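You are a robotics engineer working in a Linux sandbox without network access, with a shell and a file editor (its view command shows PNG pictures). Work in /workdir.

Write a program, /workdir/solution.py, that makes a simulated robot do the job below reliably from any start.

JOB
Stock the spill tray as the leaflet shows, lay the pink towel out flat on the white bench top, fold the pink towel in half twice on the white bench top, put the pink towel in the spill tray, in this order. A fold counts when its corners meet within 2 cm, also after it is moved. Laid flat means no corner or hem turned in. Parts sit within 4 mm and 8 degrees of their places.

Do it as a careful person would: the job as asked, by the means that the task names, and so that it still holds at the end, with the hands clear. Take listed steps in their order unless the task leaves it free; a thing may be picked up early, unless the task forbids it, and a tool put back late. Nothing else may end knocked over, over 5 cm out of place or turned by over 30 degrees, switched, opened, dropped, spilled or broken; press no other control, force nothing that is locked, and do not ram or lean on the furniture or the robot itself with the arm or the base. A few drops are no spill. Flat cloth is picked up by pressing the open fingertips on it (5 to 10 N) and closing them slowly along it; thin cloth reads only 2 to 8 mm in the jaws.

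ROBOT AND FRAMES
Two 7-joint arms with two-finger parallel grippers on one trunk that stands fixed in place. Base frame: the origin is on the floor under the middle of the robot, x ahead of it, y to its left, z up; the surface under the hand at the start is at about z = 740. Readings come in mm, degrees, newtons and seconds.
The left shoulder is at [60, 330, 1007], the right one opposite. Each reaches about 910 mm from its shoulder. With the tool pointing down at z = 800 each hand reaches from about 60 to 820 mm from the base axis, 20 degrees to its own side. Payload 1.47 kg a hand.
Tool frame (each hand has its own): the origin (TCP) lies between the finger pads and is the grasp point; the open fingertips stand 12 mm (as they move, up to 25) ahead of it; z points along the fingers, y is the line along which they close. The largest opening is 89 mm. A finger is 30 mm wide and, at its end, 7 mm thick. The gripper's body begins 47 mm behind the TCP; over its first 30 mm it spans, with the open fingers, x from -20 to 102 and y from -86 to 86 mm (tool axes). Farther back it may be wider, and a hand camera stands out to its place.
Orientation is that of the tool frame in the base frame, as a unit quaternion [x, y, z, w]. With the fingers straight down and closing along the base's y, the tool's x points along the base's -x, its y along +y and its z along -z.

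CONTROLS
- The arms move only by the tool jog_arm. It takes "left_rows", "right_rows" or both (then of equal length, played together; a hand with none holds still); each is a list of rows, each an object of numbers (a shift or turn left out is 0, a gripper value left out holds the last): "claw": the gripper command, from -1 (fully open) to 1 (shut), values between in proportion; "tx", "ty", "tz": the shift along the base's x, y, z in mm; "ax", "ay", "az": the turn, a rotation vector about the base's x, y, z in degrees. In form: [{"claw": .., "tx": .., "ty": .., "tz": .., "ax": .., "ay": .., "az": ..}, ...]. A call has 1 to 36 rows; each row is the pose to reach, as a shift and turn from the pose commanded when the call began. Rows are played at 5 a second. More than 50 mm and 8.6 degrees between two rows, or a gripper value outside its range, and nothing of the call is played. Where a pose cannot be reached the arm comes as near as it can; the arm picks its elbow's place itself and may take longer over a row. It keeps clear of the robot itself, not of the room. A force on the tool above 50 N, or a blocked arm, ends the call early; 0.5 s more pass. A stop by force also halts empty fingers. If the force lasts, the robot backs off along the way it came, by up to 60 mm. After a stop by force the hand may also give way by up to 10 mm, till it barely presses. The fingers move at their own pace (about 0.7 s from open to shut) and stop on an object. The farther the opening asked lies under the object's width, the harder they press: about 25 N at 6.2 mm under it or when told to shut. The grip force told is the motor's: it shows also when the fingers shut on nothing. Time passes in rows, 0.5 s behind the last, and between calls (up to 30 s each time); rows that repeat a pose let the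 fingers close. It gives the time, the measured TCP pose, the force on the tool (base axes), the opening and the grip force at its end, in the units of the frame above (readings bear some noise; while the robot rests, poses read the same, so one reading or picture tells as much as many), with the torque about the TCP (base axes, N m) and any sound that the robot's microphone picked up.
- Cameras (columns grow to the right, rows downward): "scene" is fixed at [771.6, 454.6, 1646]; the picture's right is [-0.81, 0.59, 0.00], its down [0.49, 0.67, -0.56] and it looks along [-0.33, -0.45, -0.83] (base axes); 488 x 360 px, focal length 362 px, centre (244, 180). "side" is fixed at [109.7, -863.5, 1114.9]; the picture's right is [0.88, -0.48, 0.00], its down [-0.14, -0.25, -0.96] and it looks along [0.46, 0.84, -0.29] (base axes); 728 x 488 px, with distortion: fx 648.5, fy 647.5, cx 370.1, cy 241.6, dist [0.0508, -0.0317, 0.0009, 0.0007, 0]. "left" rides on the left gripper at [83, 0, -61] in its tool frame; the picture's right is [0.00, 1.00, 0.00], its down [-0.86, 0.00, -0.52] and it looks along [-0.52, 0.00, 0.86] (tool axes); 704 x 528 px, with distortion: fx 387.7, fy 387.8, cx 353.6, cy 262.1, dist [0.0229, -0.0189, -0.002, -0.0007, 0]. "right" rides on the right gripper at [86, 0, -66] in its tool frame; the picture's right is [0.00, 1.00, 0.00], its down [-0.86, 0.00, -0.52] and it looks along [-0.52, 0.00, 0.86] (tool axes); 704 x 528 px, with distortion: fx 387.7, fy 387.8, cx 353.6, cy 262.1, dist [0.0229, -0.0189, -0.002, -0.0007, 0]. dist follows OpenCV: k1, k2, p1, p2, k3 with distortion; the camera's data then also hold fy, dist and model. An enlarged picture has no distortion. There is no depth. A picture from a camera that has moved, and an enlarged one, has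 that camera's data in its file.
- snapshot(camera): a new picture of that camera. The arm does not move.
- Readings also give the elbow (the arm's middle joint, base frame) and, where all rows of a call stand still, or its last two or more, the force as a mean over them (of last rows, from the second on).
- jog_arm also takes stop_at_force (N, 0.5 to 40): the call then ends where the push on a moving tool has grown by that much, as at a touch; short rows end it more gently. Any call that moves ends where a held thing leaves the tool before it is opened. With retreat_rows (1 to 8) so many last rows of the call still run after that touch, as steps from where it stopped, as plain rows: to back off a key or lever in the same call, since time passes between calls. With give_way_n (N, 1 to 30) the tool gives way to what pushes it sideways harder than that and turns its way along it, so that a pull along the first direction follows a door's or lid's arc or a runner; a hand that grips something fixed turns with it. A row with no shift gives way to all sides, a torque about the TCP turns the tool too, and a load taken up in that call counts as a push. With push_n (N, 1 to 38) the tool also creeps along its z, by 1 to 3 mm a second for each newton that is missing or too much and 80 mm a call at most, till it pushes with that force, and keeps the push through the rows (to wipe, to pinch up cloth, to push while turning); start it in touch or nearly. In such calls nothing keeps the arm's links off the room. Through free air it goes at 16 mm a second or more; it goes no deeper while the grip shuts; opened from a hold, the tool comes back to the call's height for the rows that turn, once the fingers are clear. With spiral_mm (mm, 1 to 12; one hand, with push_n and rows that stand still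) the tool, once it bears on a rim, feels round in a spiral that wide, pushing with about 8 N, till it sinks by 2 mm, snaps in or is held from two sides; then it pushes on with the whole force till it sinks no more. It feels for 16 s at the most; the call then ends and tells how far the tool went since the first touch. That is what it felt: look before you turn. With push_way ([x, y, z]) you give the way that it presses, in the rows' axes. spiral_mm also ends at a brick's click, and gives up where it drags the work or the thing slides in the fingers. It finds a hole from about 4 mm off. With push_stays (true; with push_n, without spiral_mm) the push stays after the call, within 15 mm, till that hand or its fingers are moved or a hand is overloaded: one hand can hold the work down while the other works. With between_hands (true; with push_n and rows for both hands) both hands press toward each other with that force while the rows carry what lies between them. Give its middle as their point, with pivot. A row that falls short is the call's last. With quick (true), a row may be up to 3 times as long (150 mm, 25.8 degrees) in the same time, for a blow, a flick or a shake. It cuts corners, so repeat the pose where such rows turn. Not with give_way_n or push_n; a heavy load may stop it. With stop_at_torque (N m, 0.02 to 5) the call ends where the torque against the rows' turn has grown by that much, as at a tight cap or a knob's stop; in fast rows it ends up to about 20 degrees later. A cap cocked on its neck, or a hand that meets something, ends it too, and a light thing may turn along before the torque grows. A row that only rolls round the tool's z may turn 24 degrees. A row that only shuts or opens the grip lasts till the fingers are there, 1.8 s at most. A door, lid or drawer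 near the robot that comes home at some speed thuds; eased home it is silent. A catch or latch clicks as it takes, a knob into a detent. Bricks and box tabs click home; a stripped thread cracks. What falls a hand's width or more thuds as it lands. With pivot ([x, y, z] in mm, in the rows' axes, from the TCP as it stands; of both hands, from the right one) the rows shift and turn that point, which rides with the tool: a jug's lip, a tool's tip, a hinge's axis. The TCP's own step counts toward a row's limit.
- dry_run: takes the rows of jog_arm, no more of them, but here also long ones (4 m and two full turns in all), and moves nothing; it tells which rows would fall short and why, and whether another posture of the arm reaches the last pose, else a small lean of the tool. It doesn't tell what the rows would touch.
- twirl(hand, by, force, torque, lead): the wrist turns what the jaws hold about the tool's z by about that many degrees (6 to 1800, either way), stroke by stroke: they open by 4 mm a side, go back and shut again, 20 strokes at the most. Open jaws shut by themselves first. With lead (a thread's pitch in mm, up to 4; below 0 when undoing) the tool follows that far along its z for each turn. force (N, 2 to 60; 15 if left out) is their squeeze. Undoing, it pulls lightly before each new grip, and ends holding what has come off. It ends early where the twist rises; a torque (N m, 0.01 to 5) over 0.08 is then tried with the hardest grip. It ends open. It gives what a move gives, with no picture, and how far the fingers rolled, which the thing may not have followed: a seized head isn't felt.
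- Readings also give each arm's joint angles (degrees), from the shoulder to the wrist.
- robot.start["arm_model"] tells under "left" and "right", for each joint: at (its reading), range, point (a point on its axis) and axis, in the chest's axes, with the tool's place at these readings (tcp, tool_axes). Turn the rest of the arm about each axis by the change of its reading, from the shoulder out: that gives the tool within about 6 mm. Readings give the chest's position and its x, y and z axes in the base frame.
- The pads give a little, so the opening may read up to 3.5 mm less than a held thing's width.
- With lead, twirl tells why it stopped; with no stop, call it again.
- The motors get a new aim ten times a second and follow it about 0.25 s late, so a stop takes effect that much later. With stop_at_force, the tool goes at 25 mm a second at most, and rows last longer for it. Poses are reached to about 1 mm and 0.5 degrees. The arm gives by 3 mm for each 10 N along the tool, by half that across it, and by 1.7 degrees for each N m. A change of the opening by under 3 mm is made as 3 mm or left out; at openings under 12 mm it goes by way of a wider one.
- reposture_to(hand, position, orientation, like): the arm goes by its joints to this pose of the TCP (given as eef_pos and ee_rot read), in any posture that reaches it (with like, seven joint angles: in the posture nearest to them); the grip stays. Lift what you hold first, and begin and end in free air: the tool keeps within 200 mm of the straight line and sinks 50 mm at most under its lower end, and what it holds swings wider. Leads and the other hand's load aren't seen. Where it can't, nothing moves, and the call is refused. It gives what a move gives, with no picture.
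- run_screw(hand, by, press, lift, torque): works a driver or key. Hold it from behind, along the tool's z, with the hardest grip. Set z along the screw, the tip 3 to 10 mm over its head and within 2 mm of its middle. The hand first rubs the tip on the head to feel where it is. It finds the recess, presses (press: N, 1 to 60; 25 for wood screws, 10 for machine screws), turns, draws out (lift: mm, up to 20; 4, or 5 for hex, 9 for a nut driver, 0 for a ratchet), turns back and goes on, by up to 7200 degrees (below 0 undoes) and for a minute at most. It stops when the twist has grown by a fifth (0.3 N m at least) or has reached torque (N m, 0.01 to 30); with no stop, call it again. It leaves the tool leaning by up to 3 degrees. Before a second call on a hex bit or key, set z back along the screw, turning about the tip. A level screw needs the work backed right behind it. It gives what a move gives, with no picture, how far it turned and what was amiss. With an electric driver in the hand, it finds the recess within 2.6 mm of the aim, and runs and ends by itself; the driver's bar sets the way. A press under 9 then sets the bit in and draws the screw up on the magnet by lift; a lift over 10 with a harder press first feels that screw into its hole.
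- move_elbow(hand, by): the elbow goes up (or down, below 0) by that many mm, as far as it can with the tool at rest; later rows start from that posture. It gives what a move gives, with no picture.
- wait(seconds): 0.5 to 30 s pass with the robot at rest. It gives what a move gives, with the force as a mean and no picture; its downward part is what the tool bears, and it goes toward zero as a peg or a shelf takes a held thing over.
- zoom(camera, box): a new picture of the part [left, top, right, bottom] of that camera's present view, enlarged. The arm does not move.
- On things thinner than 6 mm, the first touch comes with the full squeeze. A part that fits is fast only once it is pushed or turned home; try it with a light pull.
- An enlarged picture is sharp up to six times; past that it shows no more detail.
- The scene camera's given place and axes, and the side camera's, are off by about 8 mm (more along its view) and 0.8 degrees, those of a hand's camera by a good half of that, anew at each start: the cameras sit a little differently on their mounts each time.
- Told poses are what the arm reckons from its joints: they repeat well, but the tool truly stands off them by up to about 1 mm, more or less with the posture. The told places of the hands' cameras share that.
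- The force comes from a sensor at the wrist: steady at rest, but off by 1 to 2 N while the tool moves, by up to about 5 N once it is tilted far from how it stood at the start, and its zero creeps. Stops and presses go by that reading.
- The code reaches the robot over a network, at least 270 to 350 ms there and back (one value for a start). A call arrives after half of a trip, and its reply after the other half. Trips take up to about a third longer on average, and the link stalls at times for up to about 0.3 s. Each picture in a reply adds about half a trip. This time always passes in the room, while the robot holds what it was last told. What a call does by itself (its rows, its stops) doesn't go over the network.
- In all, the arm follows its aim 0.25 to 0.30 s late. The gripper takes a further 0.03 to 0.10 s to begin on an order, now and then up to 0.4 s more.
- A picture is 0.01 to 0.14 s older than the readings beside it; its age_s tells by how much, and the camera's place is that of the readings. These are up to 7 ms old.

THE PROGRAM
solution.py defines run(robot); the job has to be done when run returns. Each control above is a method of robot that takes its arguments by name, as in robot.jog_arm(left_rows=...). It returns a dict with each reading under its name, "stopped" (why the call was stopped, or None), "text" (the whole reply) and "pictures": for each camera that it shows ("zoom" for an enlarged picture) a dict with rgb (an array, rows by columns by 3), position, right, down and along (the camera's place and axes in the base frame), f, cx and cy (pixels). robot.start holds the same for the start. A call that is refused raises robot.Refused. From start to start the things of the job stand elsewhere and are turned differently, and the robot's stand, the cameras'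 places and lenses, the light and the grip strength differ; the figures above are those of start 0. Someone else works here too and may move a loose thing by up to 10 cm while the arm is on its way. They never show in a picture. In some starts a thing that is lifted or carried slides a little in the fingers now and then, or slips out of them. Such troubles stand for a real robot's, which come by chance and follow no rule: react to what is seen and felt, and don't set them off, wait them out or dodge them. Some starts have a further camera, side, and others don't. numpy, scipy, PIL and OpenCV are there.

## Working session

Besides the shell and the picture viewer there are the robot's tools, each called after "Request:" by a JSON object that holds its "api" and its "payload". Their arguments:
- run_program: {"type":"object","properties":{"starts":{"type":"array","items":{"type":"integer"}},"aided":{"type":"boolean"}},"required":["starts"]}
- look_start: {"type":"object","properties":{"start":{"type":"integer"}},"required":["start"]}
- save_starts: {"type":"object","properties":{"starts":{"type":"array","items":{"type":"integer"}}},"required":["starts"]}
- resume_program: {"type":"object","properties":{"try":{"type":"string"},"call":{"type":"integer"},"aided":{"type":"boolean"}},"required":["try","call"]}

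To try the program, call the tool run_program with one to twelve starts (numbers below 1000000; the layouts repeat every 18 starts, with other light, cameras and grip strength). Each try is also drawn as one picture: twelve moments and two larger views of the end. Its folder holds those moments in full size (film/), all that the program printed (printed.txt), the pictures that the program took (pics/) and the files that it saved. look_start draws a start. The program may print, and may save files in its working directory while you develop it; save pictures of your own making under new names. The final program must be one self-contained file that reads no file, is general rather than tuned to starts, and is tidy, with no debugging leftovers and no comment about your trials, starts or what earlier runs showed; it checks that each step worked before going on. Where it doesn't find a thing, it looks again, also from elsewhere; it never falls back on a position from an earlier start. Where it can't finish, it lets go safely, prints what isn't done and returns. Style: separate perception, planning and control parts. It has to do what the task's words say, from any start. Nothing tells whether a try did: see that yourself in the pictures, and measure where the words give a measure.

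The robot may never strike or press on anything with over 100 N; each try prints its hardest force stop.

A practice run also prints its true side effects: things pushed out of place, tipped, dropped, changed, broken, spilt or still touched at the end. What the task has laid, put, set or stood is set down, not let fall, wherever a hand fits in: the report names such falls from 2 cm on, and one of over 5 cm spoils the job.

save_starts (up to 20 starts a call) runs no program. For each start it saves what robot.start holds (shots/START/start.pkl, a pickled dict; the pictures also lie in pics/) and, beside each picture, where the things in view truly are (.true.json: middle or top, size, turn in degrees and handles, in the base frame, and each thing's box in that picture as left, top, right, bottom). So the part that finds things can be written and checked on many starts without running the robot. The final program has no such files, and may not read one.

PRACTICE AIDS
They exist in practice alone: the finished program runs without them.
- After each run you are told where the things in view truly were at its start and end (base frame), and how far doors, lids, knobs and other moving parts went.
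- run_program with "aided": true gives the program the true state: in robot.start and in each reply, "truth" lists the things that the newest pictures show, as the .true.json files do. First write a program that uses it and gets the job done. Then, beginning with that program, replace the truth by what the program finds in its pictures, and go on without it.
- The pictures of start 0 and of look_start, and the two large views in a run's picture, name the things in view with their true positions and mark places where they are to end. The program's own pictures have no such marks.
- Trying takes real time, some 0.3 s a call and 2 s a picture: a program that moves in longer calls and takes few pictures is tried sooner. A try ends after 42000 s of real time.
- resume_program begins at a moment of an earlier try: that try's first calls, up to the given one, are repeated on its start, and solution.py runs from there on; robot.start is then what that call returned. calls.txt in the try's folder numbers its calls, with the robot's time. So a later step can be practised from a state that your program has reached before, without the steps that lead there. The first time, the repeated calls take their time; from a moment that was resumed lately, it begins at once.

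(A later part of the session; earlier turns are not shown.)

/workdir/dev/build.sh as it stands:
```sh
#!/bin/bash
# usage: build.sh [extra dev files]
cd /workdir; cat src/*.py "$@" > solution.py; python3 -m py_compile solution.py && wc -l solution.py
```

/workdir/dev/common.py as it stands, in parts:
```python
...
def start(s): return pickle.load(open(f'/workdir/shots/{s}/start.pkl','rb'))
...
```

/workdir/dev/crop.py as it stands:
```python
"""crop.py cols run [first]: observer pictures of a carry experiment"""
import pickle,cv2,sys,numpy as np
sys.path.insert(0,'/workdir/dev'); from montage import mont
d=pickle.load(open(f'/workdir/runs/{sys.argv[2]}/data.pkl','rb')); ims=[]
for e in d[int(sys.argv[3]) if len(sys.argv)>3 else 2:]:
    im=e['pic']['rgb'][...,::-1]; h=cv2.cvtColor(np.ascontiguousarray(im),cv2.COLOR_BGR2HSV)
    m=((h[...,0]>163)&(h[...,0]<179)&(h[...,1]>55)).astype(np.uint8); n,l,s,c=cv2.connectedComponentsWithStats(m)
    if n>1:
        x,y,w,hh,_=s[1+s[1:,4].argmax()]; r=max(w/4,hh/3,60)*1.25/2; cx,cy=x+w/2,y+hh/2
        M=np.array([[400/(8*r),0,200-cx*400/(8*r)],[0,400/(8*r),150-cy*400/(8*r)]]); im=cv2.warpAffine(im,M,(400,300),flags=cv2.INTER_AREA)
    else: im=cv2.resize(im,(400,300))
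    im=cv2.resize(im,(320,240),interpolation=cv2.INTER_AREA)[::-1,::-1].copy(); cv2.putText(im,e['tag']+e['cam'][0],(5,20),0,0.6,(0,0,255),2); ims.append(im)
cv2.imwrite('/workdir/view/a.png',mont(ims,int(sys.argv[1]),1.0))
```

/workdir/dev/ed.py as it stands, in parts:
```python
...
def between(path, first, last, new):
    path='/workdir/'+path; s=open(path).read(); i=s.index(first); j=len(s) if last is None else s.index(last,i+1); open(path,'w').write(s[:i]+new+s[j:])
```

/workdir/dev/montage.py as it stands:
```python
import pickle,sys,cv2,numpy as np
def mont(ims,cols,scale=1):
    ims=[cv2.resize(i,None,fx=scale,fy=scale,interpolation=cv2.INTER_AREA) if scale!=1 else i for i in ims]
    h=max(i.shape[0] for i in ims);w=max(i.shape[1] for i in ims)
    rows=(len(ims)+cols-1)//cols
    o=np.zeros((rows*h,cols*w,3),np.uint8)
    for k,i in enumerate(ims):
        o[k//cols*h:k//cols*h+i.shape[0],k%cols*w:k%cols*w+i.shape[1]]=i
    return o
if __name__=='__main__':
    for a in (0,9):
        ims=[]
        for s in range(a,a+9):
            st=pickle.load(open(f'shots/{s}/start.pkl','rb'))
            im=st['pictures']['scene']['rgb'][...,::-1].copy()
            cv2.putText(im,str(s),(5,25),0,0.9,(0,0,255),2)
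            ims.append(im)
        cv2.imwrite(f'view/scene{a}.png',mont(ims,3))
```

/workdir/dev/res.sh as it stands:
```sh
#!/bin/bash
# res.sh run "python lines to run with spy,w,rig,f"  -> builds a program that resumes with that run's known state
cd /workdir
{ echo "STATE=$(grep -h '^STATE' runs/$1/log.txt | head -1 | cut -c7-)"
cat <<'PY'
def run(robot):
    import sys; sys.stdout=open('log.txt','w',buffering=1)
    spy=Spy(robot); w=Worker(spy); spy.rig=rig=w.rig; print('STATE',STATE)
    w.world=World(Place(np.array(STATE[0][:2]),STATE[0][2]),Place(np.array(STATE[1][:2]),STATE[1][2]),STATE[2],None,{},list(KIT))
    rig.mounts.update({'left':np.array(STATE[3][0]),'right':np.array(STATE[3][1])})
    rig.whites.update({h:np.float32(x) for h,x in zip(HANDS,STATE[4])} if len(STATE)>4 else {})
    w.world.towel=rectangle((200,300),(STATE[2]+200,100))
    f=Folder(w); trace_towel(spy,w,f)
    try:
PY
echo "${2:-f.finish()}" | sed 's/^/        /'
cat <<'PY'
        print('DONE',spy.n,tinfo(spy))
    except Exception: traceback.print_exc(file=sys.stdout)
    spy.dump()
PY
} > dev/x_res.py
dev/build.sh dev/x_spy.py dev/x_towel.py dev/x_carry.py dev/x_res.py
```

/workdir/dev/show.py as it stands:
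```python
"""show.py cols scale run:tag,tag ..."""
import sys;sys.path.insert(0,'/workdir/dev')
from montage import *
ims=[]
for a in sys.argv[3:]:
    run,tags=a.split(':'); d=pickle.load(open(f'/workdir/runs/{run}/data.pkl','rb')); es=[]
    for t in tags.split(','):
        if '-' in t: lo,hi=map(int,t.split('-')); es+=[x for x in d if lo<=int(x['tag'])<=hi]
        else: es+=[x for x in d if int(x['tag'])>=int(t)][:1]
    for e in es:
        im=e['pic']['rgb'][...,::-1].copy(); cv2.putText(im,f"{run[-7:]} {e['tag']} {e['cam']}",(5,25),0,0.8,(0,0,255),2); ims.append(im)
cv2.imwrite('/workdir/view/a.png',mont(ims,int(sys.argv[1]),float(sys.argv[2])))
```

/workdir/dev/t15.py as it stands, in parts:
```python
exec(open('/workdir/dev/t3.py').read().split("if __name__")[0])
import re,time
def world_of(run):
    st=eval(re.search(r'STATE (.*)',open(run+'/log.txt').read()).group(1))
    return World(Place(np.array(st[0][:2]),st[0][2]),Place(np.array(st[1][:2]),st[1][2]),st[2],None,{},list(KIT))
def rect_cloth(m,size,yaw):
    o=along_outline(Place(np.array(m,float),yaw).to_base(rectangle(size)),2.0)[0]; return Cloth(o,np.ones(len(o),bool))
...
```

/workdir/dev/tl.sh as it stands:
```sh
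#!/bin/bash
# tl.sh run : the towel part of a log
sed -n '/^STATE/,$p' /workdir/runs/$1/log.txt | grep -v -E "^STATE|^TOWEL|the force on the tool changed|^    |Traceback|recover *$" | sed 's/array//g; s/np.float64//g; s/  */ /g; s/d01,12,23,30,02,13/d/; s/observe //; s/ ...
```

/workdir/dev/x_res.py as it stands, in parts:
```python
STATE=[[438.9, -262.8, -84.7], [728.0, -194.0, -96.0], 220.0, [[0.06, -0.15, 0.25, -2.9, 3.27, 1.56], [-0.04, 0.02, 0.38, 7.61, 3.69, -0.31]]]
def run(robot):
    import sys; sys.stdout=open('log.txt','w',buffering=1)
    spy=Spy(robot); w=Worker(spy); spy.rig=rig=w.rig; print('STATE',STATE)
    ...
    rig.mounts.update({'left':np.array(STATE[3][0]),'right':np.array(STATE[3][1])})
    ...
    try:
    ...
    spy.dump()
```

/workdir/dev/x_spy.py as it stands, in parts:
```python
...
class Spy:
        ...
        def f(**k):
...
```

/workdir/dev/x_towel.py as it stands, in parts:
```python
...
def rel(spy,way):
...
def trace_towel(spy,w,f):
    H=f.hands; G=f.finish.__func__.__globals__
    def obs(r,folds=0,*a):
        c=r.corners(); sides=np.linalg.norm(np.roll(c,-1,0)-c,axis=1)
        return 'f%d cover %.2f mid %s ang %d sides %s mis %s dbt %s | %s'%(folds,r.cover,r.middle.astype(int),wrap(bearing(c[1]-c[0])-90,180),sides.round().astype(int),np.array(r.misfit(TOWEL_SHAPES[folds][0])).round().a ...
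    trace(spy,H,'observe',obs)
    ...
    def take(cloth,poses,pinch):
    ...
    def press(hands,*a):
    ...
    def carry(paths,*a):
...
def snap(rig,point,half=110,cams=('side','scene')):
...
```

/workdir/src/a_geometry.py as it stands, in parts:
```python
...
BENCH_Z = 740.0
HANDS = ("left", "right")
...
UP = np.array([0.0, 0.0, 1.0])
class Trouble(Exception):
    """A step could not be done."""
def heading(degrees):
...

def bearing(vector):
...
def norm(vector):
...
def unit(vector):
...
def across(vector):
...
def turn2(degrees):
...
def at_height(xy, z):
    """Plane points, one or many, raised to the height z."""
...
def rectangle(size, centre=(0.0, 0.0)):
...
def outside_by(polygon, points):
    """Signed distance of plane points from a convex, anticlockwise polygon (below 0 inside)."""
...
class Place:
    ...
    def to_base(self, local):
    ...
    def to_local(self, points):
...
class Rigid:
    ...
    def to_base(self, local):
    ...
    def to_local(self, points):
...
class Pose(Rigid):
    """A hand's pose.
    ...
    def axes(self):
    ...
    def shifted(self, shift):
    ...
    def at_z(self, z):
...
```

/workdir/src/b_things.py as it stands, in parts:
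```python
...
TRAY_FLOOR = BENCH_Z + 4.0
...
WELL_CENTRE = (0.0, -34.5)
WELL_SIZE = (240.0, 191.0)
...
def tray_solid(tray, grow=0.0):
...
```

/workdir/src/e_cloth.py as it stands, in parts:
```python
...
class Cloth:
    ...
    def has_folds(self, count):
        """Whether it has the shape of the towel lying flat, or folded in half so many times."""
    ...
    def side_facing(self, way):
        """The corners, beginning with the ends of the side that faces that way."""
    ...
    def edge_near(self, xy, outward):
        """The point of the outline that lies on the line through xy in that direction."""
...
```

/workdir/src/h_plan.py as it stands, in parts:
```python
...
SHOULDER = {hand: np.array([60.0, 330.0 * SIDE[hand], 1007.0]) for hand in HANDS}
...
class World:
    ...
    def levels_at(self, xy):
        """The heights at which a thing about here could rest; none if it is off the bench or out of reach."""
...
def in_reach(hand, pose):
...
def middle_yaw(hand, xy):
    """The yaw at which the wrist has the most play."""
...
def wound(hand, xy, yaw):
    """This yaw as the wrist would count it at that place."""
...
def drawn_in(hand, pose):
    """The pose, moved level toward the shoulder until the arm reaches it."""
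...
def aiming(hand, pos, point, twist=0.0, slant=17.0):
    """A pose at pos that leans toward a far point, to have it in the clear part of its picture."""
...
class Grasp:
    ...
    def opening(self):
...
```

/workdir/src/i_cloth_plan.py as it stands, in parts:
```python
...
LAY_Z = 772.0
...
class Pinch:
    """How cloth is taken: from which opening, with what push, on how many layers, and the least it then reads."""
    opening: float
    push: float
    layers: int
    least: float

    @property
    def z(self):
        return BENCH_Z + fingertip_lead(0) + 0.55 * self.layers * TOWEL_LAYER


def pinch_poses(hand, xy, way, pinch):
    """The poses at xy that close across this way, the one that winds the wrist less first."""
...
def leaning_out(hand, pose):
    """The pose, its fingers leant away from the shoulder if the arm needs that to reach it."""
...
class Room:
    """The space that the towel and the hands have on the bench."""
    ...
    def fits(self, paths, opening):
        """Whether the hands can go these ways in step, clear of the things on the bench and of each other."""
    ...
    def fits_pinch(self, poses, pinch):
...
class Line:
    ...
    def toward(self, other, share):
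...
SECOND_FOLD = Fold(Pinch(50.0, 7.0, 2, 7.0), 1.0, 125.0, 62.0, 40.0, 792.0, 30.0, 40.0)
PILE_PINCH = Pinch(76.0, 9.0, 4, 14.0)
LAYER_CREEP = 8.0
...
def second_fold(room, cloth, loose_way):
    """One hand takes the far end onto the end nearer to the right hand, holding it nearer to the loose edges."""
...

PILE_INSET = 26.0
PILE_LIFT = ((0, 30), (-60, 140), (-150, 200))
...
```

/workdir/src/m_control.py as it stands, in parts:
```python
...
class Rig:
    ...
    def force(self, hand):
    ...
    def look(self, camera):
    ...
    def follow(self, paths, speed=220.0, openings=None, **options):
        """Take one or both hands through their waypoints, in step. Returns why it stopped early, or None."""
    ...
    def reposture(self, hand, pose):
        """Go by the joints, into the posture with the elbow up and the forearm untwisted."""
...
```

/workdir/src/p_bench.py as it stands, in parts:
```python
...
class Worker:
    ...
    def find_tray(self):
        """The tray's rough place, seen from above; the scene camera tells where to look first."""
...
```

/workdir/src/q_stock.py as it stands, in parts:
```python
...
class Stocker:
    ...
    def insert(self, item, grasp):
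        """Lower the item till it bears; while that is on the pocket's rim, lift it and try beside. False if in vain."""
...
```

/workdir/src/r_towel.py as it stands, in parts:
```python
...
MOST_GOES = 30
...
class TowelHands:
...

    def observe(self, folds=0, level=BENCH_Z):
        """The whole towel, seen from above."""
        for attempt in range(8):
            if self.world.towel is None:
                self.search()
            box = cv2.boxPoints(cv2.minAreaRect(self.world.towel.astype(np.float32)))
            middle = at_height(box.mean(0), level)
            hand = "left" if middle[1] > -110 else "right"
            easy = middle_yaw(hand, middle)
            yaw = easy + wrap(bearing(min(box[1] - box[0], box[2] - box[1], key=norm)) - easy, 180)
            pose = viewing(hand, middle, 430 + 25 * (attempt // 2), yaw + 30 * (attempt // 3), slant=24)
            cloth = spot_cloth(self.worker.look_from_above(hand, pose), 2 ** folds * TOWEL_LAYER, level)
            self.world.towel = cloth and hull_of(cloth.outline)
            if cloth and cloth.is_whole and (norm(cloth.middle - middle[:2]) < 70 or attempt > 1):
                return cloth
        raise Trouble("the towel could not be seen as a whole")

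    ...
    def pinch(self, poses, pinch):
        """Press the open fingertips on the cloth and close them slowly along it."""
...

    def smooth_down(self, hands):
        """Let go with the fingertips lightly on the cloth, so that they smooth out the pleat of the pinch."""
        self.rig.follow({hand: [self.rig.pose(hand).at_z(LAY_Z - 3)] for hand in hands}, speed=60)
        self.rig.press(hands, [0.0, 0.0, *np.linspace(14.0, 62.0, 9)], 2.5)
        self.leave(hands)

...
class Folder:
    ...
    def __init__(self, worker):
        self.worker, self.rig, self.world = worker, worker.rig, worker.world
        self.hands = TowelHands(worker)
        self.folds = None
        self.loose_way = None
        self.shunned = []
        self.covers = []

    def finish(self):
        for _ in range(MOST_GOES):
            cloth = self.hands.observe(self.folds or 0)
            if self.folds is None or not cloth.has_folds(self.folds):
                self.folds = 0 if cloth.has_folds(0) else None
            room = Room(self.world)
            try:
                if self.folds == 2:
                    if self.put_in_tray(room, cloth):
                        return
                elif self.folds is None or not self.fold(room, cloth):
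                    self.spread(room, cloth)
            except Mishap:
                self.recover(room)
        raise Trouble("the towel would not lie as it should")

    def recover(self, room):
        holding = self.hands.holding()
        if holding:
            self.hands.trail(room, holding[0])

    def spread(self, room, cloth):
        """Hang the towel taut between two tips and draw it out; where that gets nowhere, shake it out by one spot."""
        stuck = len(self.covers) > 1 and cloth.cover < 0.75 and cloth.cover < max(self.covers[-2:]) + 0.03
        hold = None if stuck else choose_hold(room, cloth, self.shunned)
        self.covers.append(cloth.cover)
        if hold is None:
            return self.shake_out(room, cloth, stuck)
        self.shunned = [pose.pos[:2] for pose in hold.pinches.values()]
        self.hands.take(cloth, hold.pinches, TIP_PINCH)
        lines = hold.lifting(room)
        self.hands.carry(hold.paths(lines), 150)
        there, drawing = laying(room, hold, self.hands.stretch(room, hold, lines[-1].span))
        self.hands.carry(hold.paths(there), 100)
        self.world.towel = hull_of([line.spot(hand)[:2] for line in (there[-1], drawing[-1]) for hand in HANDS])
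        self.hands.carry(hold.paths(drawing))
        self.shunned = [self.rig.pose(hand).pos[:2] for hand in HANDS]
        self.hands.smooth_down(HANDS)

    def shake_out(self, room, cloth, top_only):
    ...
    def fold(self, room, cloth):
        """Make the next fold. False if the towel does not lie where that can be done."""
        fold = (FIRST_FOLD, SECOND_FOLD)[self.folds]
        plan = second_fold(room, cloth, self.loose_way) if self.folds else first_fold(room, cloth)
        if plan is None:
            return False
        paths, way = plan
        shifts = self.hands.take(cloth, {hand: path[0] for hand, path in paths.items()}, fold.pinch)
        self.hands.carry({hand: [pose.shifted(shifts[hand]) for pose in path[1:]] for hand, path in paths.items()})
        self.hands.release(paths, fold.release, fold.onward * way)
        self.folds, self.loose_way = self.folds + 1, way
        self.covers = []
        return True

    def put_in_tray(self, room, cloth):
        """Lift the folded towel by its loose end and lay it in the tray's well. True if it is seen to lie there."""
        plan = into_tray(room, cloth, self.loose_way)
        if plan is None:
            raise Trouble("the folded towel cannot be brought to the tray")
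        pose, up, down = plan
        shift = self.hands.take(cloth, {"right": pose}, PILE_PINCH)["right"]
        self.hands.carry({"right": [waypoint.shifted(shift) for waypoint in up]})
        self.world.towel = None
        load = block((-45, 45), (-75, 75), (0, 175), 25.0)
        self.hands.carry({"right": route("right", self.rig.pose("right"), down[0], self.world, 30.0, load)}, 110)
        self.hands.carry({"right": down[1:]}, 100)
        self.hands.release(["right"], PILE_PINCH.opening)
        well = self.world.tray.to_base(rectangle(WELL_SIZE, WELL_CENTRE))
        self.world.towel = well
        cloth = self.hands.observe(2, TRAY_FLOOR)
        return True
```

```bash
cd /workdir && sed -n 10,82p src/h_plan.py; grep -n "def refine_tray" -A16 src/*.py | cut -d- -f3- | head -30; grep -n "def is_seated" -A14 src/*.py | cut -d- -f3-
```

```text
HIGH_Z = 1100.0
ROOM_TO_SLIDE = 30.0


@dataclass
class World:
    """What is known of the things on the bench."""
    tray: Place = None
    leaflet: Place = None
    front_x: float = None
    towel: np.ndarray = None
    loose: dict = field(default_factory=dict)
    stocked: list = field(default_factory=list)

    def pocket(self, item):
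        """The item's pose when it is seated."""
        return Frame(self.tray.to_base([item.pocket_x, POCKET_Y, TRAY_FLOOR]), turn3(self.tray.yaw * UP))

    def stocked_solids(self):
        return [self.pocket(item).to_base(item_solid(item)) for item in self.stocked]

    def solids(self, but=(), towel=True, tray=True):
        found = [frame.to_base(item_solid(item)) for item, frame in self.loose.items() if item not in but]
        found += self.stocked_solids() + [self.leaflet.to_base(leaflet_solid())]
        if tray:
            found += tray_parts(self.tray)
        if towel and self.towel is not None:
            found.append(prism(self.towel, BENCH_Z, BENCH_Z + 60))
        return found

    def levels_at(self, xy):
        """The heights at which a thing about here could rest; none if it is off the bench or out of reach."""
        if (xy[0] < self.front_x - 25 or min(norm(xy - SHOULDER[hand][:2]) for hand in HANDS) > 880
                or outside_by(rectangle(LEAFLET_FOOT), self.leaflet.to_local(xy))[0] < -15):
            return []
        on_tray = self.tray.to_local(xy)
        if outside_by(rectangle(TRAY_SIZE), on_tray)[0] < 0:
            return [TRAY_FLOOR] + [TRAY_TOP] * int(on_tray[1] > 35)
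        if self.towel is not None and outside_by(self.towel, xy)[0] < -15:
            return [BENCH_Z, BENCH_Z + 20, BENCH_Z + 40]
        return [BENCH_Z]


class Obstacles:
    def __init__(self, solids):
        self.faces = [np.unique(ConvexHull(solid).equations.round(4), axis=0) for solid in solids]

    def gap(self, points):
        """The least distance from these points to any obstacle, or a little less."""
        points = np.reshape(points, (-1, 3))
        return min((float((points @ f[:, :3].T + f[:, 3]).max(1).min()) for f in self.faces), default=np.inf)


class Relief:
    """How high a point has to be, over each spot of the bench, to keep a margin from all that stands there."""

    def __init__(self, solids, margin=18.0):
        self.grid = LevelMap((-200, -1100), (1300, 1100), margin / 3)
        self.tops = np.full(self.grid.points.shape[:2], BENCH_Z + margin)
        disc = cv2.getStructuringElement(cv2.MORPH_ELLIPSE, (7, 7))
        for solid in solids:
            near = cv2.dilate(self.grid.fill(hull_of(solid[:, :2])).astype(np.uint8), disc) > 0
            faces = ConvexHull(solid).equations
            faces = faces[faces[:, 2] > 0.1]
            tops = ((margin - faces[:, 3] - self.grid.points[near] @ faces[:, :2].T) / faces[:, 2]).min(1)
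            self.tops[near] = np.maximum(self.tops[near], tops)

    def lift(self, points):
        """How far these points have to rise, all together, to be clear."""
        cells = np.clip(np.round(self.grid.to_cells(points)).astype(int), 0, np.array(self.tops.shape[::-1]) - 1)
        return float((self.tops[cells[..., 1], cells[..., 0]] - points[..., 2]).max())


src/c_percept.py:222:def refine_tray(view, tray, hiding):
    """The tray's exact place, if the picture shows it within a few millimetres of the given one; else None."""
    place, _, share = fit_tray([view], tray, place_doubt=0.5, hiding=hiding, reaches=(4.0, 2.5, 2.0))
    return place if share > 0.5 else None
src/d_percept2.py:204:def is_seated(view, item, pocket):
    """Whether the picture shows the item's top where it is when the item stands in its pocket."""
    face = pocket.to_base(at_height(cross_section(item.tinted_size), item.height))
    top = covered_by(view, [face])
    tinted = tint_mask(view, replace(item.tint, least_saturation=0.6 * item.tint.least_saturation))
    return bool(view.shows(view.project(face)).all() and tinted[top].mean() > 0.55
                and edge_share(view, [face], 3.0) > 0.6)
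```

```bash
cd /workdir && python3 - <<'EOF'
import sys; sys.path.insert(0,'/workdir/dev'); from ed import *
s=open('src/i_cloth_plan.py').read()
i=s.index('PILE_INSET = 26.0')
s=s[:i]+'''# The folded towel is pinched so far inside its loose end and off its middle, toward its closed side.
PILE_INSET, PILE_OFFSET = 26.0, 10.0
PILE_DEPTH = 28.0
PILE_HIGH_Z = 1050.0
# Steps toward its loose end, toward its open side and up, with the fingers' lean, which keeps it from kinking.
# The sweep sideways before it lands lays the loose layers outward.
PILE_LIFT = ((0, 0, 25, 8), (-12, 0, 70, 24), (-35, 0, 130, 40), (-35, 0, 180, 40))
PILE_LAY = ((-104, 30, 190, 40), (-104, 30, 140, 40), (-62, 30, 108, 32), (-20, 30, 55, 16), (-5, 0, 24, 4),
            (0, 0, 5, 0))


def pile_poses(flat, onward, outward, steps):
    """The right hand's poses for these steps from where the pile lies flat, leaning as far as the arm can."""
    poses = []
    for along, aside, up, lean in steps:
        spot = flat.shifted([*(along * onward + aside * outward), up])
        leant = [replace(spot, lean=angle * onward) for angle in np.arange(lean, -1, -4)]
        leant = [pose.shifted(-PILE_DEPTH * (pose.axes[:, 2] + UP)) for pose in leant]
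        away = 10 * unit((spot.pos - SHOULDER["right"])[:2])
        poses.append(next((pose for pose in leant if in_reach("right", pose.shifted(away))), leaning_out("right", spot)))
    return poses


def swinging(start, goal):
    """The way across, over everything in the tray, with the lean turning as the hand does."""
    turn = goal.yaw - start.yaw
    return [drawn_in("right", replace(start.toward(goal, share).at_z(PILE_HIGH_Z), lean=turn2(share * turn) @ (
        (1 - share) * start.lean + share * turn2(-turn) @ goal.lean))) for share in np.linspace(0, 1, 9)]


def into_tray(room, cloth, open_way, loose_way):
    """The right hand's pinch on the folded towel's loose end, its way up, and its way into the well; or None."""
    tray = room.world.tray
    corners = cloth.side_facing(loose_way)
    way = unit(corners[0] + corners[1] - corners[2] - corners[3])
    side = np.sign(across(way) @ open_way)
    spot = cloth.edge_near((corners[0] + corners[1]) / 2, way) - PILE_INSET * way - PILE_OFFSET * side * across(way)
    options = []
    for pose, end, aside in itertools.product(pinch_poses("right", spot, way, PILE_PINCH), (1, -1), (21, 15, 9)):
        onward = end * heading(tray.yaw)
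        xy = tray.to_base(np.array(WELL_CENTRE)) + (WELL_SIZE[0] / 2 - 56) * onward - aside * side * across(onward)
        goal = Pose(at_height(xy, pose.pos[2] + TRAY_FLOOR - BENCH_Z),
                    wound("right", xy, pose.yaw + bearing(onward) - bearing(way)))
        up = pile_poses(pose, way, side * across(way), PILE_LIFT)
        down = pile_poses(goal, onward, side * across(onward), PILE_LAY)
        over = swinging(up[-1], down[0])
        if (room.fits_pinch({"right": pose}, PILE_PINCH) and room.fits({"right": up + over + down}, 24.0)
                and room.fits({"right": [goal]}, PILE_PINCH.opening)):
            cost = (abs(goal.yaw - pose.yaw) + abs(pose.yaw - middle_yaw("right", spot)) / 3 - 8 * aside
                    - 8 * (down[1].lean @ onward))
            options.append((cost, pose, up, over + down))
    return min(options, key=lambda option: option[0])[1:] if options else None
'''
s=s.replace("PILE_PINCH = Pinch(76.0, 9.0, 4, 14.0)","PILE_PINCH = Pinch(80.0, 9.0, 4, 14.0)")
open('src/i_cloth_plan.py','w').write(s)

s=open('src/r_towel.py').read()
i=s.index('    def put_in_tray(')
s=s[:i]+'''    def put_in_tray(self, room, cloth):
        """Lift the folded towel by its loose end and lay it in the tray's well. False if it does not lie for that."""
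        plan = into_tray(room, cloth, *self.fold_ways)
        if plan is None:
            return False
        pose, up, onward = plan
        shift = self.hands.take(cloth, {"right": pose}, PILE_PINCH)["right"]
        self.hands.carry({"right": [waypoint.shifted(shift) for waypoint in up] + onward}, 100)
        self.world.towel = self.world.well
        self.hands.smooth_down(["right"], PILE_PINCH.opening, 4.0)
        return True
'''
s=s.replace('''    def smooth_down(self, hands):
        """Let go with the fingertips lightly on the cloth, so that they smooth out the pleat of the pinch."""
        self.rig.follow({hand: [self.rig.pose(hand).at_z(LAY_Z - 3)] for hand in hands}, speed=60)
        self.rig.press(hands, [0.0, 0.0, *np.linspace(14.0, 62.0, 9)], 2.5)
''','''    def smooth_down(self, hands, opening, push):
        """Let go with the fingertips lightly on the cloth, so that they smooth out the pleat of the pinch."""
        self.rig.press(hands, [0.0] * 3 + list(np.linspace(self.rig.opening(hands[0]) + 9, opening, 10)), push)
''')
s=s.replace('''        self.hands.smooth_down(HANDS)
''','''        self.rig.follow({hand: [self.rig.pose(hand).at_z(LAY_Z - 3)] for hand in HANDS}, speed=60)
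        self.hands.smooth_down(HANDS, 62.0, 2.5)
''')
a=s.index('    def finish(self):'); b=s.index('    def recover(self')
s=s[:a]+'''    def finish(self):
        for _ in range(MOST_GOES):
            cloth = self.hands.observe(self.folds or 0)
            if self.folds is None or not cloth.has_folds(self.folds):
                self.folds = 0 if cloth.has_folds(0) else None
            if self.folds == 2:
                self.world.tray = self.worker.find_tray()
                if outside_by(self.world.well, cloth.outline).max() < 6:
                    return
            room = Room(self.world)
            try:
                step = {0: self.fold, 1: self.fold, 2: self.put_in_tray}.get(self.folds)
                if step is None or not step(room, cloth):
                    self.spread(room, cloth)
            except Mishap:
                self.recover(room)
        raise Trouble("the towel would not lie as it should")

'''+s[b:]
s=s.replace("        self.loose_way = None\n","        self.fold_ways = [None, None]\n")
s=s.replace("second_fold(room, cloth, self.loose_way)","second_fold(room, cloth, self.fold_ways[0])")
s=s.replace("        self.folds, self.loose_way = self.folds + 1, way\n","        self.fold_ways[self.folds] = way\n        self.folds += 1\n")
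s=s.replace("    def observe(self, folds=0, level=BENCH_Z):","    def observe(self, folds=0):")
s=s.replace("            middle = at_height(box.mean(0), level)\n","            level = (self.world.levels_at(box.mean(0)) + [BENCH_Z])[0]\n            middle = at_height(box.mean(0), level)\n")
open('src/r_towel.py','w').write(s)
sub('src/h_plan.py','''    def pocket(self, item):''','''    @property
    def well(self):
        return self.tray.to_base(rectangle(WELL_SIZE, WELL_CENTRE))

    def pocket(self, item):''')
sub('dev/x_towel.py',"(rel(spy,f.loose_way) if folds and f.loose_way is not None else '')","(rel(spy,f.fold_ways[folds-1] if not inwell(r) else heading(w.world.tray.yaw)*np.sign(heading(w.world.tray.yaw)@(corners(spy).mean(0)[:2]-r.middle)))+(' well %.0f %s'%(outside_by(w.world.well,r.outline).max(),(w.world.tray.to_local(r.middle)-WELL_CENTRE).round()) if inwell(r) else '') if folds else '')")
sub('dev/x_towel.py',"    def obs(r,folds=0,*a):","    inwell=lambda r:outside_by(w.world.well,r.middle)[0]<0\n    def obs(r,folds=0,*a):")
EOF
cat dev/t15.py | head -30
```

```text
exec(open('/workdir/dev/t3.py').read().split("if __name__")[0])
import re,time
def world_of(run):
    st=eval(re.search(r'STATE (.*)',open(run+'/log.txt').read()).group(1))
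    return World(Place(np.array(st[0][:2]),st[0][2]),Place(np.array(st[1][:2]),st[1][2]),st[2],None,{},list(KIT))
def rect_cloth(m,size,yaw):
    o=along_outline(Place(np.array(m,float),yaw).to_base(rectangle(size)),2.0)[0]; return Cloth(o,np.ones(len(o),bool))
if __name__=='__main__':
  for run in sorted(glob.glob('runs/027_start*'))+['runs/026_start%d'%k for k in (1,3,4,6,12)]:
    d=pickle.load(open(f'{run}/data.pkl','rb')); e=d[-2]; v=dview(e,e['mount']); C=np.array(tdict(e['truth'])['pink towel']['own_corners'])
    W=world_of(run); c=spot_cloth(v); t0=time.time(); room=Room(W); h=choose_hold(room,c,[])
    wh=lambda p:'%d@%d'%(np.linalg.norm(C[:,:2]-p[:2],axis=1).argmin(),np.linalg.norm(C[:,:2]-p[:2],axis=1).min())
    out=[run[-7:],W.front_x,h and ([wh(p.pos) for p in h.pinches.values()],round(h.line.span),round(h.line.way),h.side),'%.1fs'%(time.time()-t0)]
    if h:
      for side in (1,-1):
        hh=replace(h,side=side,yaws={'left':180-45*side-(0 if side>0 else 0)-90*0+(0 if side>0 else -180),'right':45*side-360+(0 if side>0 else 180)}) if side!=h.side else h
        for span in (226,326):
            a,b=laying(room,hh,span); out.append((side,span,a[-1].way,round(norm((a[-1].middle-b[-1].middle)[:2])),b[-1].middle[:2].round().astype(int).tolist()))
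      m=b[-1].middle[:2]+hh.side*across(heading(b[-1].way))*125
      p1=first_fold(room,rect_cloth(m,(376,276),b[-1].way))
      out.append(p1 is not None)
      if p1:
          m=m+p1[1]*69; c2=rect_cloth(m,(376,140),b[-1].way); p2=second_fold(room,c2,p1[1]); out.append(p2 and list(p2[0]))
          if p2: out.append(into_tray(room,rect_cloth(m+94*p2[1],(190,140),b[-1].way),p2[1]) is not None)
    print(*out,'%.1fs'%(time.time()-t0))
```

```bash
cd /workdir && cat > dev/t18.py <<'EOF'
exec(open('/workdir/dev/t15.py').read().split("if __name__=='__main__':\n  for run")[0])
for run in sorted(glob.glob('runs/027_start*'))+['runs/026_start%d'%k for k in (1,3,4,6,12)]:
    W=world_of(run); room=Room(W); out=[run[-7:],W.tray.xy.round(),round(W.tray.yaw)]
    t0=time.time()
    for s in (1,-1):
        m=np.array([min(W.front_x+190,490)+69*s,max(60,tray_solid(W.tray)[:,1].max()+115)])
        p=into_tray(room,rect_cloth(m,(190,140),90),np.array([s,0.]),np.array([0,-1.]))
        if p is None: out.append('NONE'); continue
        g=p[2][-1]; out.append('| lift %d lay %d turn %d aside %d'%(norm(p[1][-1].lean),norm(p[2][-5].lean),g.yaw-p[0].yaw,(W.tray.to_local(g.pos[:2])-WELL_CENTRE)[1]))
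    print(*out,'%.1fs'%(time.time()-t0))
EOF
dev/build.sh >/dev/null; python3 dev/t18.py
```

```text
start10 [ 551. -401.] 26 | lift 20 lay 40 turn 115 aside -21 | lift 40 lay 32 turn -64 aside -20 0.2s
start11 [ 464. -402.] -169 | lift 36 lay 40 turn -78 aside -20 | lift 40 lay 40 turn -78 aside 20 0.2s
start13 [ 446. -359.] -130 | lift 36 lay 40 turn -40 aside -21 | lift 40 lay 40 turn -40 aside 20 0.3s
start14 [ 506. -259.] -137 | lift 24 lay 40 turn -47 aside -20 | lift 40 lay 40 turn -47 aside 21 0.2s
start15 [ 538. -334.] -130 | lift 20 lay 40 turn -39 aside -20 | lift 40 lay 40 turn -39 aside 20 0.3s
start16 [ 452. -265.] -165 | lift 36 lay 40 turn -74 aside -20 | lift 40 lay 40 turn -74 aside 21 0.2s
start17 [ 439. -263.] -85 | lift 36 lay 40 turn 5 aside -21 | lift 40 lay 40 turn 5 aside 21 0.3s
_start2 [ 428. -271.] 54 | lift 36 lay 40 turn -36 aside 15 | lift 40 lay 40 turn -36 aside -20 0.3s
_start5 [ 544. -404.] 38 | lift 20 lay 36 turn -51 aside 15 | lift 40 lay 40 turn -51 aside -20 0.3s
_start7 [ 534. -371.] 117 | lift 20 lay 40 turn 27 aside 15 | lift 40 lay 40 turn 27 aside -20 0.3s
_start8 [ 554. -505.] -27 | lift 20 lay 40 turn 63 aside -20 | lift 40 lay 40 turn 63 aside 21 0.2s
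_start9 [ 577. -311.] 1 | lift 20 lay 40 turn 91 aside -21 | lift 40 lay 40 turn 91 aside 20 0.2s
_start1 [ 483. -271.] 16 | lift 24 lay 40 turn -74 aside 15 | lift 40 lay 40 turn -74 aside -20 0.2s
_start3 [ 475. -354.] -91 | lift 36 lay 40 turn 0 aside -21 | lift 40 lay 40 turn 0 aside 20 0.3s
_start4 [ 388. -199.] -179 | lift 36 lay 40 turn -88 aside -20 | lift 40 lay 40 turn -88 aside 20 0.2s
_start6 [ 460. -249.] 113 | lift 36 lay 40 turn 23 aside 14 | lift 40 lay 40 turn 23 aside -21 0.3s
start12 [ 456. -448.] -4 | lift 36 lay 40 turn 86 aside -20 | lift 40 lay 40 turn -93 aside -20 0.2s
```

```bash
cd /workdir && dev/res.sh 029_start17 "f.folds=2; f.fold_ways=[np.array([1.,0]),np.array([0.,-1])]; w.world.towel=rectangle((130,190),(470,52)); globals()['MOST_GOES']=2; f.finish()"
```

```text
2393 solution.py
```

Request:
{"api": "resume_program", "payload": {"try": "031_start17", "call": 385, "aided": true}}

```text
start 17: the program ran to its end; ended at 939 s after 33 calls; force stops 0; side effects: none; picture: runs/036_start17/film.png
truly, at the start (base frame, mm): spill tray middle [438.0, -263.0, 756.0], turned -85.0 degrees; disinfectant bottle middle [719.0, 172.0, 796.0], turned 117.0 degrees; absorbent shaker middle [451.0, 370.0, 785.0], turned 145.0 degrees; glove pack middle [488.0, 143.0, 782.0], turned -14.0 degrees; waste bag roll middle [466.0, 234.0, 787.0], turned -75.0 degrees; wipe pack middle [340.0, 345.0, 777.0], turned -148.0 degrees; pink towel middle [379.0, 37.0, 760.0], its own corners [[403.0, 72.0, 743.0], [453.0, -55.0, 743.0], [284.0, -71.0, 743.0], [380.0, 94.0, 794.0]], 30% lying open; white bench top top [578.0, -80.0, 740.0], turned -90.0 degrees; spill tray top [404.0, -267.0, 744.0], turned -85.0 degrees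; leaflet middle [728.0, -194.0, 873.0], turned -97.0 degrees
truly, at the end (base frame, mm): spill tray middle [438.0, -263.0, 756.0], turned -85.0 degrees; disinfectant bottle middle [527.0, -158.0, 800.0], turned -28.0 degrees; absorbent shaker middle [533.0, -212.0, 789.0], turned -14.0 degrees; glove pack middle [537.0, -263.0, 786.0], turned -85.0 degrees; waste bag roll middle [540.0, -304.0, 791.0], turned 126.0 degrees; wipe pack middle [546.0, -351.0, 781.0], turned 5.0 degrees; pink towel middle [397.0, 286.0, 754.0], its own corners [[512.0, 223.0, 744.0], [454.0, 241.0, 765.0], [469.0, 223.0, 757.0], [470.0, 198.0, 750.0]], 30% lying open; white bench top top [578.0, -80.0, 740.0], turned -90.0 degrees; spill tray top [404.0, -267.0, 744.0], turned -85.0 degrees
```

```bash
cd /workdir && dev/tl.sh 036_start17; python3 dev/show.py 3 0.6 036_start17:1-99
```

```text
 [2 t847] f2 cover 0.24 mid [471 52] ang -2 sides [191 130 177 134] mis [15 5 3] dbt 4.2 | open 0.26 top 770 z[0, 20, 12, 6] d [4, 4, 3, 5, 8, 2] REL [[5, 2], [8, 2], [4, 0]]
 [11] press {'r': (21.6, (778.2), (7.51))}
 [11] take {'right': '0@78'} {'r': ([-2, 2], 21.6)}
 [14] press {'r': (80.0, (784.8), (2.83))}
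 [18 t899] f2 cover 0.18 mid [ 400 -269] ang -4 sides [172 119 160 110] mis [32 10 13] dbt 4.6 | open 0.21 top 793 z[4, 17, 5, 4] d [46, 8, 22, 20, 42, 28] REL [[12, 17], [18, 39], [12, 45]] well -22 
 [23] press {'l': (8.4, (780.9), (5.77))}
 [33 t939] shake_out False
 File "solution.py", line 2390, in run
 File "solution.py", line 2182, in finish
<run_path>.Trouble: the towel would not lie as it should
REAL 369 {'jog_arm': 356, 'snapshot': 3, 'reposture_to': 9} 4 pics
```

View /workdir/view/a.png

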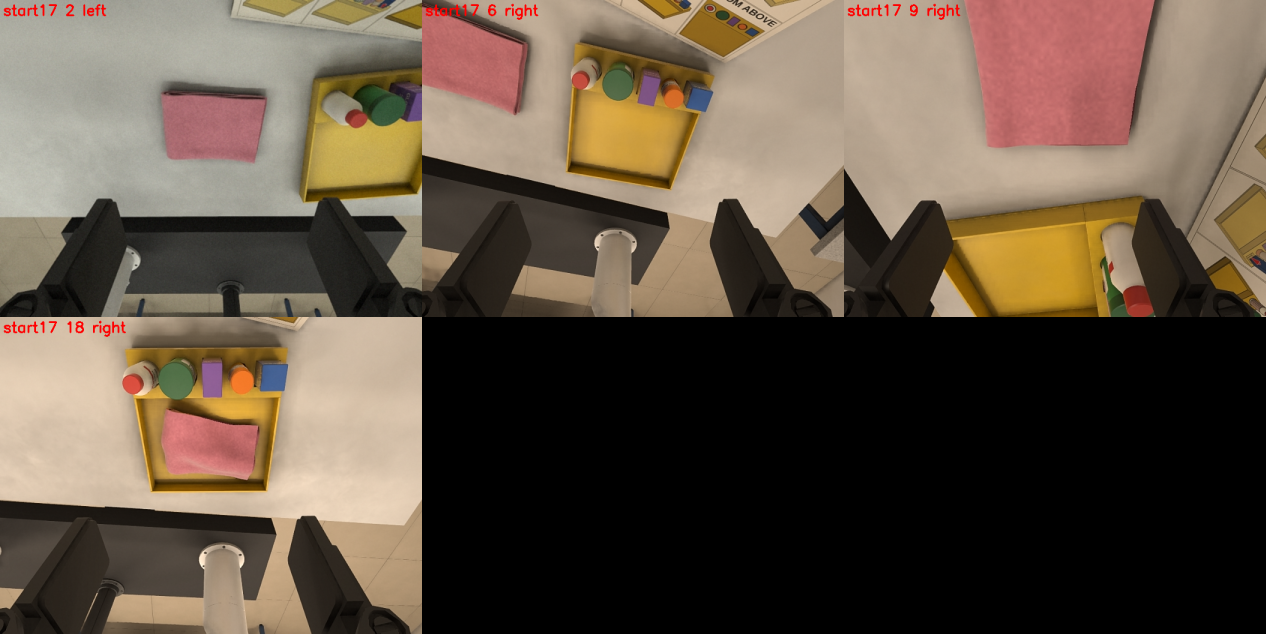

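```bash
cd /workdir && cat > dev/x_carry.py <<'EOF'
def leant(pose,way,along,side,z,lean,roll=0):
    p=replace(pose,lean=lean*way+roll*across(way)); anchor=pose.pos-28*UP+at_height(along*way+side*across(way),z)
    return replace(p,pos=anchor-28*p.axes[:,2])
def carry_exp(spy,w,f,lay,lift=((0,0,25,8),(-12,0,70,24),(-35,0,130,30),(-35,0,180,30)),aside=-10,inset=26,opening=80,twist=0,finish=None,left=(),right=()):
    rig=w.rig; H=f.hands; way=np.array([0.,-1]); f.fold_ways=[np.array([1.,0]),way]; w.world.towel=rectangle((130,190),(470,52)); pinch=replace(PILE_PINCH,opening=opening)
    cloth=H.observe(2); corners=cloth.side_facing(way); way=unit(corners[0]+corners[1]-corners[2]-corners[3])
    spot=cloth.edge_near((corners[0]+corners[1])/2,way)-inset*way+aside*across(way)
    pose=Pose(at_height(spot,pinch.z),wound('right',spot,bearing(-way)+twist))
    H.take(cloth,{'right':pose},pinch); u=way
    rig.reposture('left',aiming('left',np.array([490.,370,880]),np.array([500.,60,830]),0,12))
    def st(tag,cams):
        for c in cams: rig.look(c)
        c=corners_(spy); c=c[np.argsort(c[:,2])]; A=np.array([u,across(u)]).T; an=rig.pose('right').to_base([0,0,28.])
        print('  [%d]'%spy.n,tag,rig.opening('right'),rig.force('right')[2],'top',spy.T['pink towel']['top_z'],'corners',np.c_[(c[:,:2]-an[:2])@A,c[:,2]-743].round().astype(int).tolist())
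    H.carry({'right':[leant(pose,way,*p) for p in lift]},100)
    u=np.array([1.,0]); goal=Pose(at_height([590,40],pinch.z),pose.yaw+90); todo=[]
    for k,p in enumerate(lay):
        todo.append(leant(goal,u,*p)); cams=['left']*(k in left)+['right']*(k in right)
        if cams or k==len(lay)-1: H.carry({'right':todo},100); todo=[]; st(str(p),cams)
    (finish or (lambda:H.smooth_down(['right'],opening,4.)))(); st('left',['left','right'])
    w.world.towel=rectangle((190,130),(520,40)); f.fold_ways[1]=u; H.observe(2)
corners_=corners
EOF
dev/res.sh 029_start17 "carry_exp(spy,w,f,[(-104,30,190,40),(-104,30,140,40),(-62,30,108,32),(-20,30,55,16),(-12,15,40,10),(-5,0,24,4),(0,0,5,0)],left=(1,2,3,6),right=(3,4,5,6))"
```

```text
2394 solution.py
```

Request:
{"api": "resume_program", "payload": {"try": "031_start17", "call": 385, "aided": true}}

```text
start 17: the program ran to its end; ended at 913 s after 34 calls; force stops 0; side effects: none; picture: runs/037_start17/film.png
truly, at the start (base frame, mm): spill tray middle [438.0, -263.0, 756.0], turned -85.0 degrees; disinfectant bottle middle [719.0, 172.0, 796.0], turned 117.0 degrees; absorbent shaker middle [451.0, 370.0, 785.0], turned 145.0 degrees; glove pack middle [488.0, 143.0, 782.0], turned -14.0 degrees; waste bag roll middle [466.0, 234.0, 787.0], turned -75.0 degrees; wipe pack middle [340.0, 345.0, 777.0], turned -148.0 degrees; pink towel middle [379.0, 37.0, 760.0], its own corners [[403.0, 72.0, 743.0], [453.0, -55.0, 743.0], [284.0, -71.0, 743.0], [380.0, 94.0, 794.0]], 30% lying open; white bench top top [578.0, -80.0, 740.0], turned -90.0 degrees; spill tray top [404.0, -267.0, 744.0], turned -85.0 degrees; leaflet middle [728.0, -194.0, 873.0], turned -97.0 degrees
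truly, at the end (base frame, mm): spill tray middle [438.0, -263.0, 756.0], turned -85.0 degrees; disinfectant bottle middle [527.0, -158.0, 800.0], turned -28.0 degrees; absorbent shaker middle [533.0, -212.0, 789.0], turned -14.0 degrees; glove pack middle [537.0, -263.0, 786.0], turned -85.0 degrees; waste bag roll middle [540.0, -304.0, 791.0], turned 126.0 degrees; wipe pack middle [546.0, -351.0, 781.0], turned 5.0 degrees; pink towel middle [532.0, 55.0, 752.0], its own corners [[628.0, 102.0, 743.0], [621.0, 109.0, 764.0], [628.0, 112.0, 755.0], [626.0, 111.0, 749.0]], 25% lying open; white bench top top [578.0, -80.0, 740.0], turned -90.0 degrees; spill tray top [404.0, -267.0, 744.0], turned -85.0 degrees; leaflet middle [728.0, -194.0, 873.0], turned -97.0 degrees
```

```bash
cd /workdir && dev/tl.sh 037_start17; python3 dev/crop.py 4 037_start17 2
```

```text
 [2 t847] f2 cover 0.24 mid [471 52] ang -2 sides [191 130 177 133] mis [15 5 3] dbt 4.7 | open 0.26 top 770 z[0, 20, 12, 6] d [4, 4, 3, 5, 8, 2] REL [[5, 2], [8, 2], [4, 0]]
 [8] press {'r': (21.6, (778.0), (7.21))}
 [8] take {'right': '0@77'} {'r': ([-2, 3], 21.6)}
 [12] (-104, 30, 140, 40) 17.6 -3.4 top 930.0 corners [[54, 4, 123], [53, 19, 134], [49, 28, 143], [37, 35, 148]]
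 [14] (-62, 30, 108, 32) 17.6 -2.5 top 899.0 corners [[50, 6, 85], [50, 19, 96], [48, 28, 105], [36, 35, 112]]
 [17] (-20, 30, 55, 16) 17.6 -0.9 top 843.0 corners [[40, 13, 21], [42, 23, 31], [42, 29, 38], [33, 35, 48]]
 [19] (-12, 15, 40, 10) 17.6 -0.1 top 827.0 corners [[38, 1, 2], [40, 18, 10], [41, 26, 18], [33, 34, 29]]
 [21] (-5, 0, 24, 4) 17.6 -0.9 top 811.0 corners [[36, 20, 0], [36, 29, 2], [39, 31, 8], [32, 35, 16]]
 [24] (0, 0, 5, 0) 17.6 2.6 top 790.0 corners [[35, 32, 0], [35, 42, 7], [36, 41, 14], [29, 39, 24]]
 [25] press {'r': (79.6, (777.9), (1.92))}
 [28] left 79.6 0.9 top 772.0 corners [[38, 62, 0], [36, 71, 6], [38, 72, 12], [31, 69, 21]]
 [34 t912] f2 cover 0.24 mid [530 54] ang 82 sides [180 133 176 137] mis [16 5 9] dbt 3.5 | open 0.25 top 772 z[0, 21, 12, 6] d [9, 7, 2, 9, 10, 5] REL [[-2, 9], [0, 10], [-7, 7]]
DONE 34 open 0.25 top 772 z[0, 21, 12, 6] d [9, 7, 2, 9, 10, 5]
REAL 266 {'jog_arm': 213, 'snapshot': 28, 'reposture_to': 25} 13 pics
```

View /workdir/view/a.png

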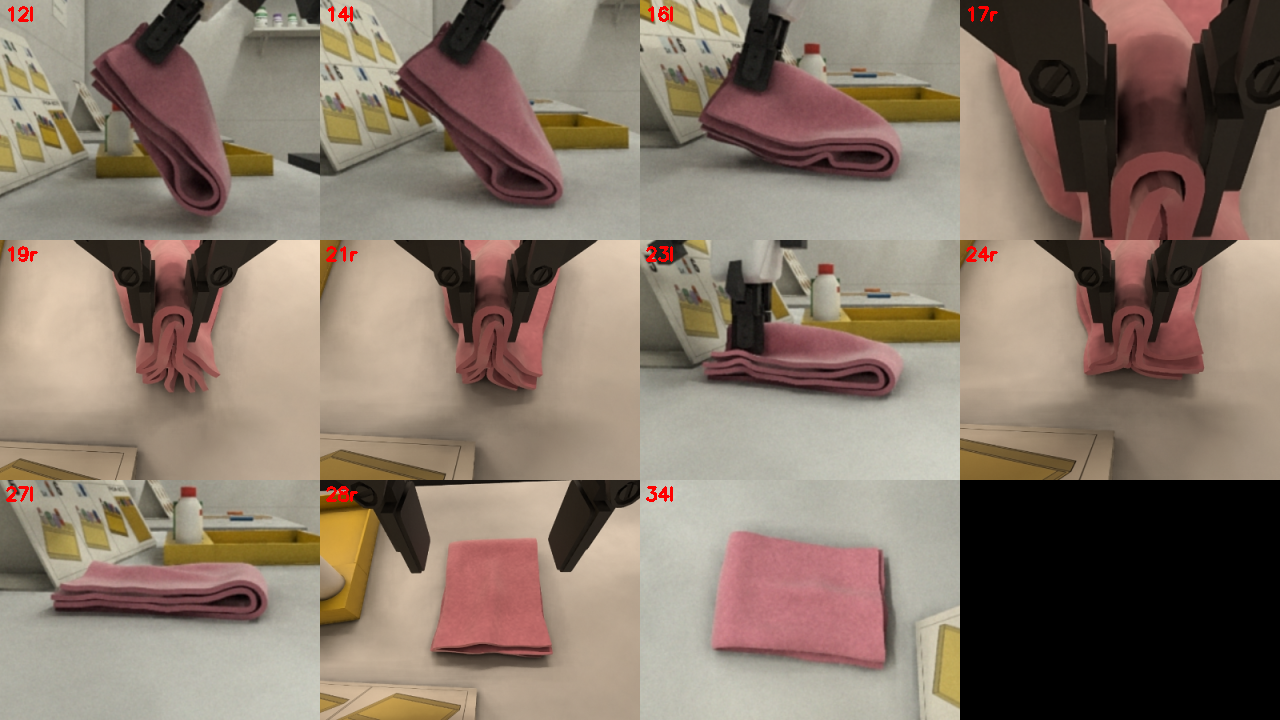

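```bash
cd /workdir && python3 - <<'EOF'
import sys; sys.path.insert(0,'/workdir/dev'); from ed import *
between('src/i_cloth_plan.py','# Steps toward its loose end','def swinging','''# Steps toward its loose end, toward its open side and up, and the fingers' lean in the first two of these ways.
# The first lean keeps it from kinking; the second, and the sweep sideways, lay its loose layers outward.
PILE_LIFT = ((0, 0, 25, 8, 0), (-12, 0, 70, 24, 0), (-35, 0, 130, 40, 0), (-35, 0, 180, 40, 0))
PILE_LAY = ((-110, 16, 190, 40, 0), (-110, 16, 140, 40, 0), (-64, 28, 110, 32, 8), (-28, 42, 70, 20, 18),
            (-12, 24, 42, 10, 18), (-4, 2, 22, 3, 10), (0, 0, 5, 0, 0))


def pile_poses(flat, onward, outward, steps):
    """The right hand's poses for these steps from where the pile lies flat, leaning as far as the arm can."""
    poses = []
    for along, aside, up, lean, roll in steps:
        spot = flat.shifted([*(along * onward + aside * outward), up])
        leant = [replace(spot, lean=angle * onward + roll * outward) for angle in np.arange(lean, -1, -4)]
        leant = [pose.shifted(-PILE_DEPTH * (pose.axes[:, 2] + UP)) for pose in leant]
        away = 10 * unit((spot.pos - SHOULDER["right"])[:2])
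        poses.append(next((pose for pose in leant if in_reach("right", pose.shifted(away))), leaning_out("right", spot)))
    return poses


''')
EOF
cat >> dev/x_carry.py <<'EOF'
def tray_exp(spy,w,f,stops,flip=False):
    rig=w.rig; H=f.hands; way=np.array([0.,-1]); f.fold_ways=[np.array([1.,0]),way]; w.world.towel=rectangle((130,190),(470,52))
    cloth=H.observe(2); pose,up,on=into_tray(Room(w.world),cloth,*f.fold_ways)
    u=unit((on[-1].pos-on[-4].pos)[:2]); T=heading(w.world.tray.yaw); u=T*np.sign(T@u)
    sh=H.take(cloth,{'right':pose},PILE_PINCH)['right']
    rig.reposture('left',aiming('left',np.array([330.,130,900]),np.array([400.,-270,830]),0,12))
    def st(tag):
        rig.look('left'); snap(rig,rig.pose('right').pos-[0,0,55],105,('scene',))
        c=corners(spy); c=c[np.argsort(c[:,2])]; A=np.array([u,across(u)]).T; an=rig.pose('right').to_base([0,0,28.])
        print('  [%d]'%spy.n,tag,rig.opening('right'),rig.force('right')[2],'top',spy.T['pink towel']['top_z'],'corners',np.c_[(c[:,:2]-an[:2])@A,c[:,2]-747].round().astype(int).tolist())
    path=[p.shifted(sh) for p in up]+on; n=len(path)-len(PILE_LAY); last=0
    for k in stops:
        H.carry({'right':path[last:n+k+1]},100); last=n+k+1; st(str(PILE_LAY[k]))
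    w.world.towel=w.world.well; H.smooth_down(['right'],PILE_PINCH.opening,4.); H.observe(2)
EOF
dev/build.sh > /dev/null; python3 dev/t18.py | grep -c NONE;  dev/res.sh 029_start17 "tray_exp(spy,w,f,(1,2,3,4,5,6))"
```

```text
0
2408 solution.py
```

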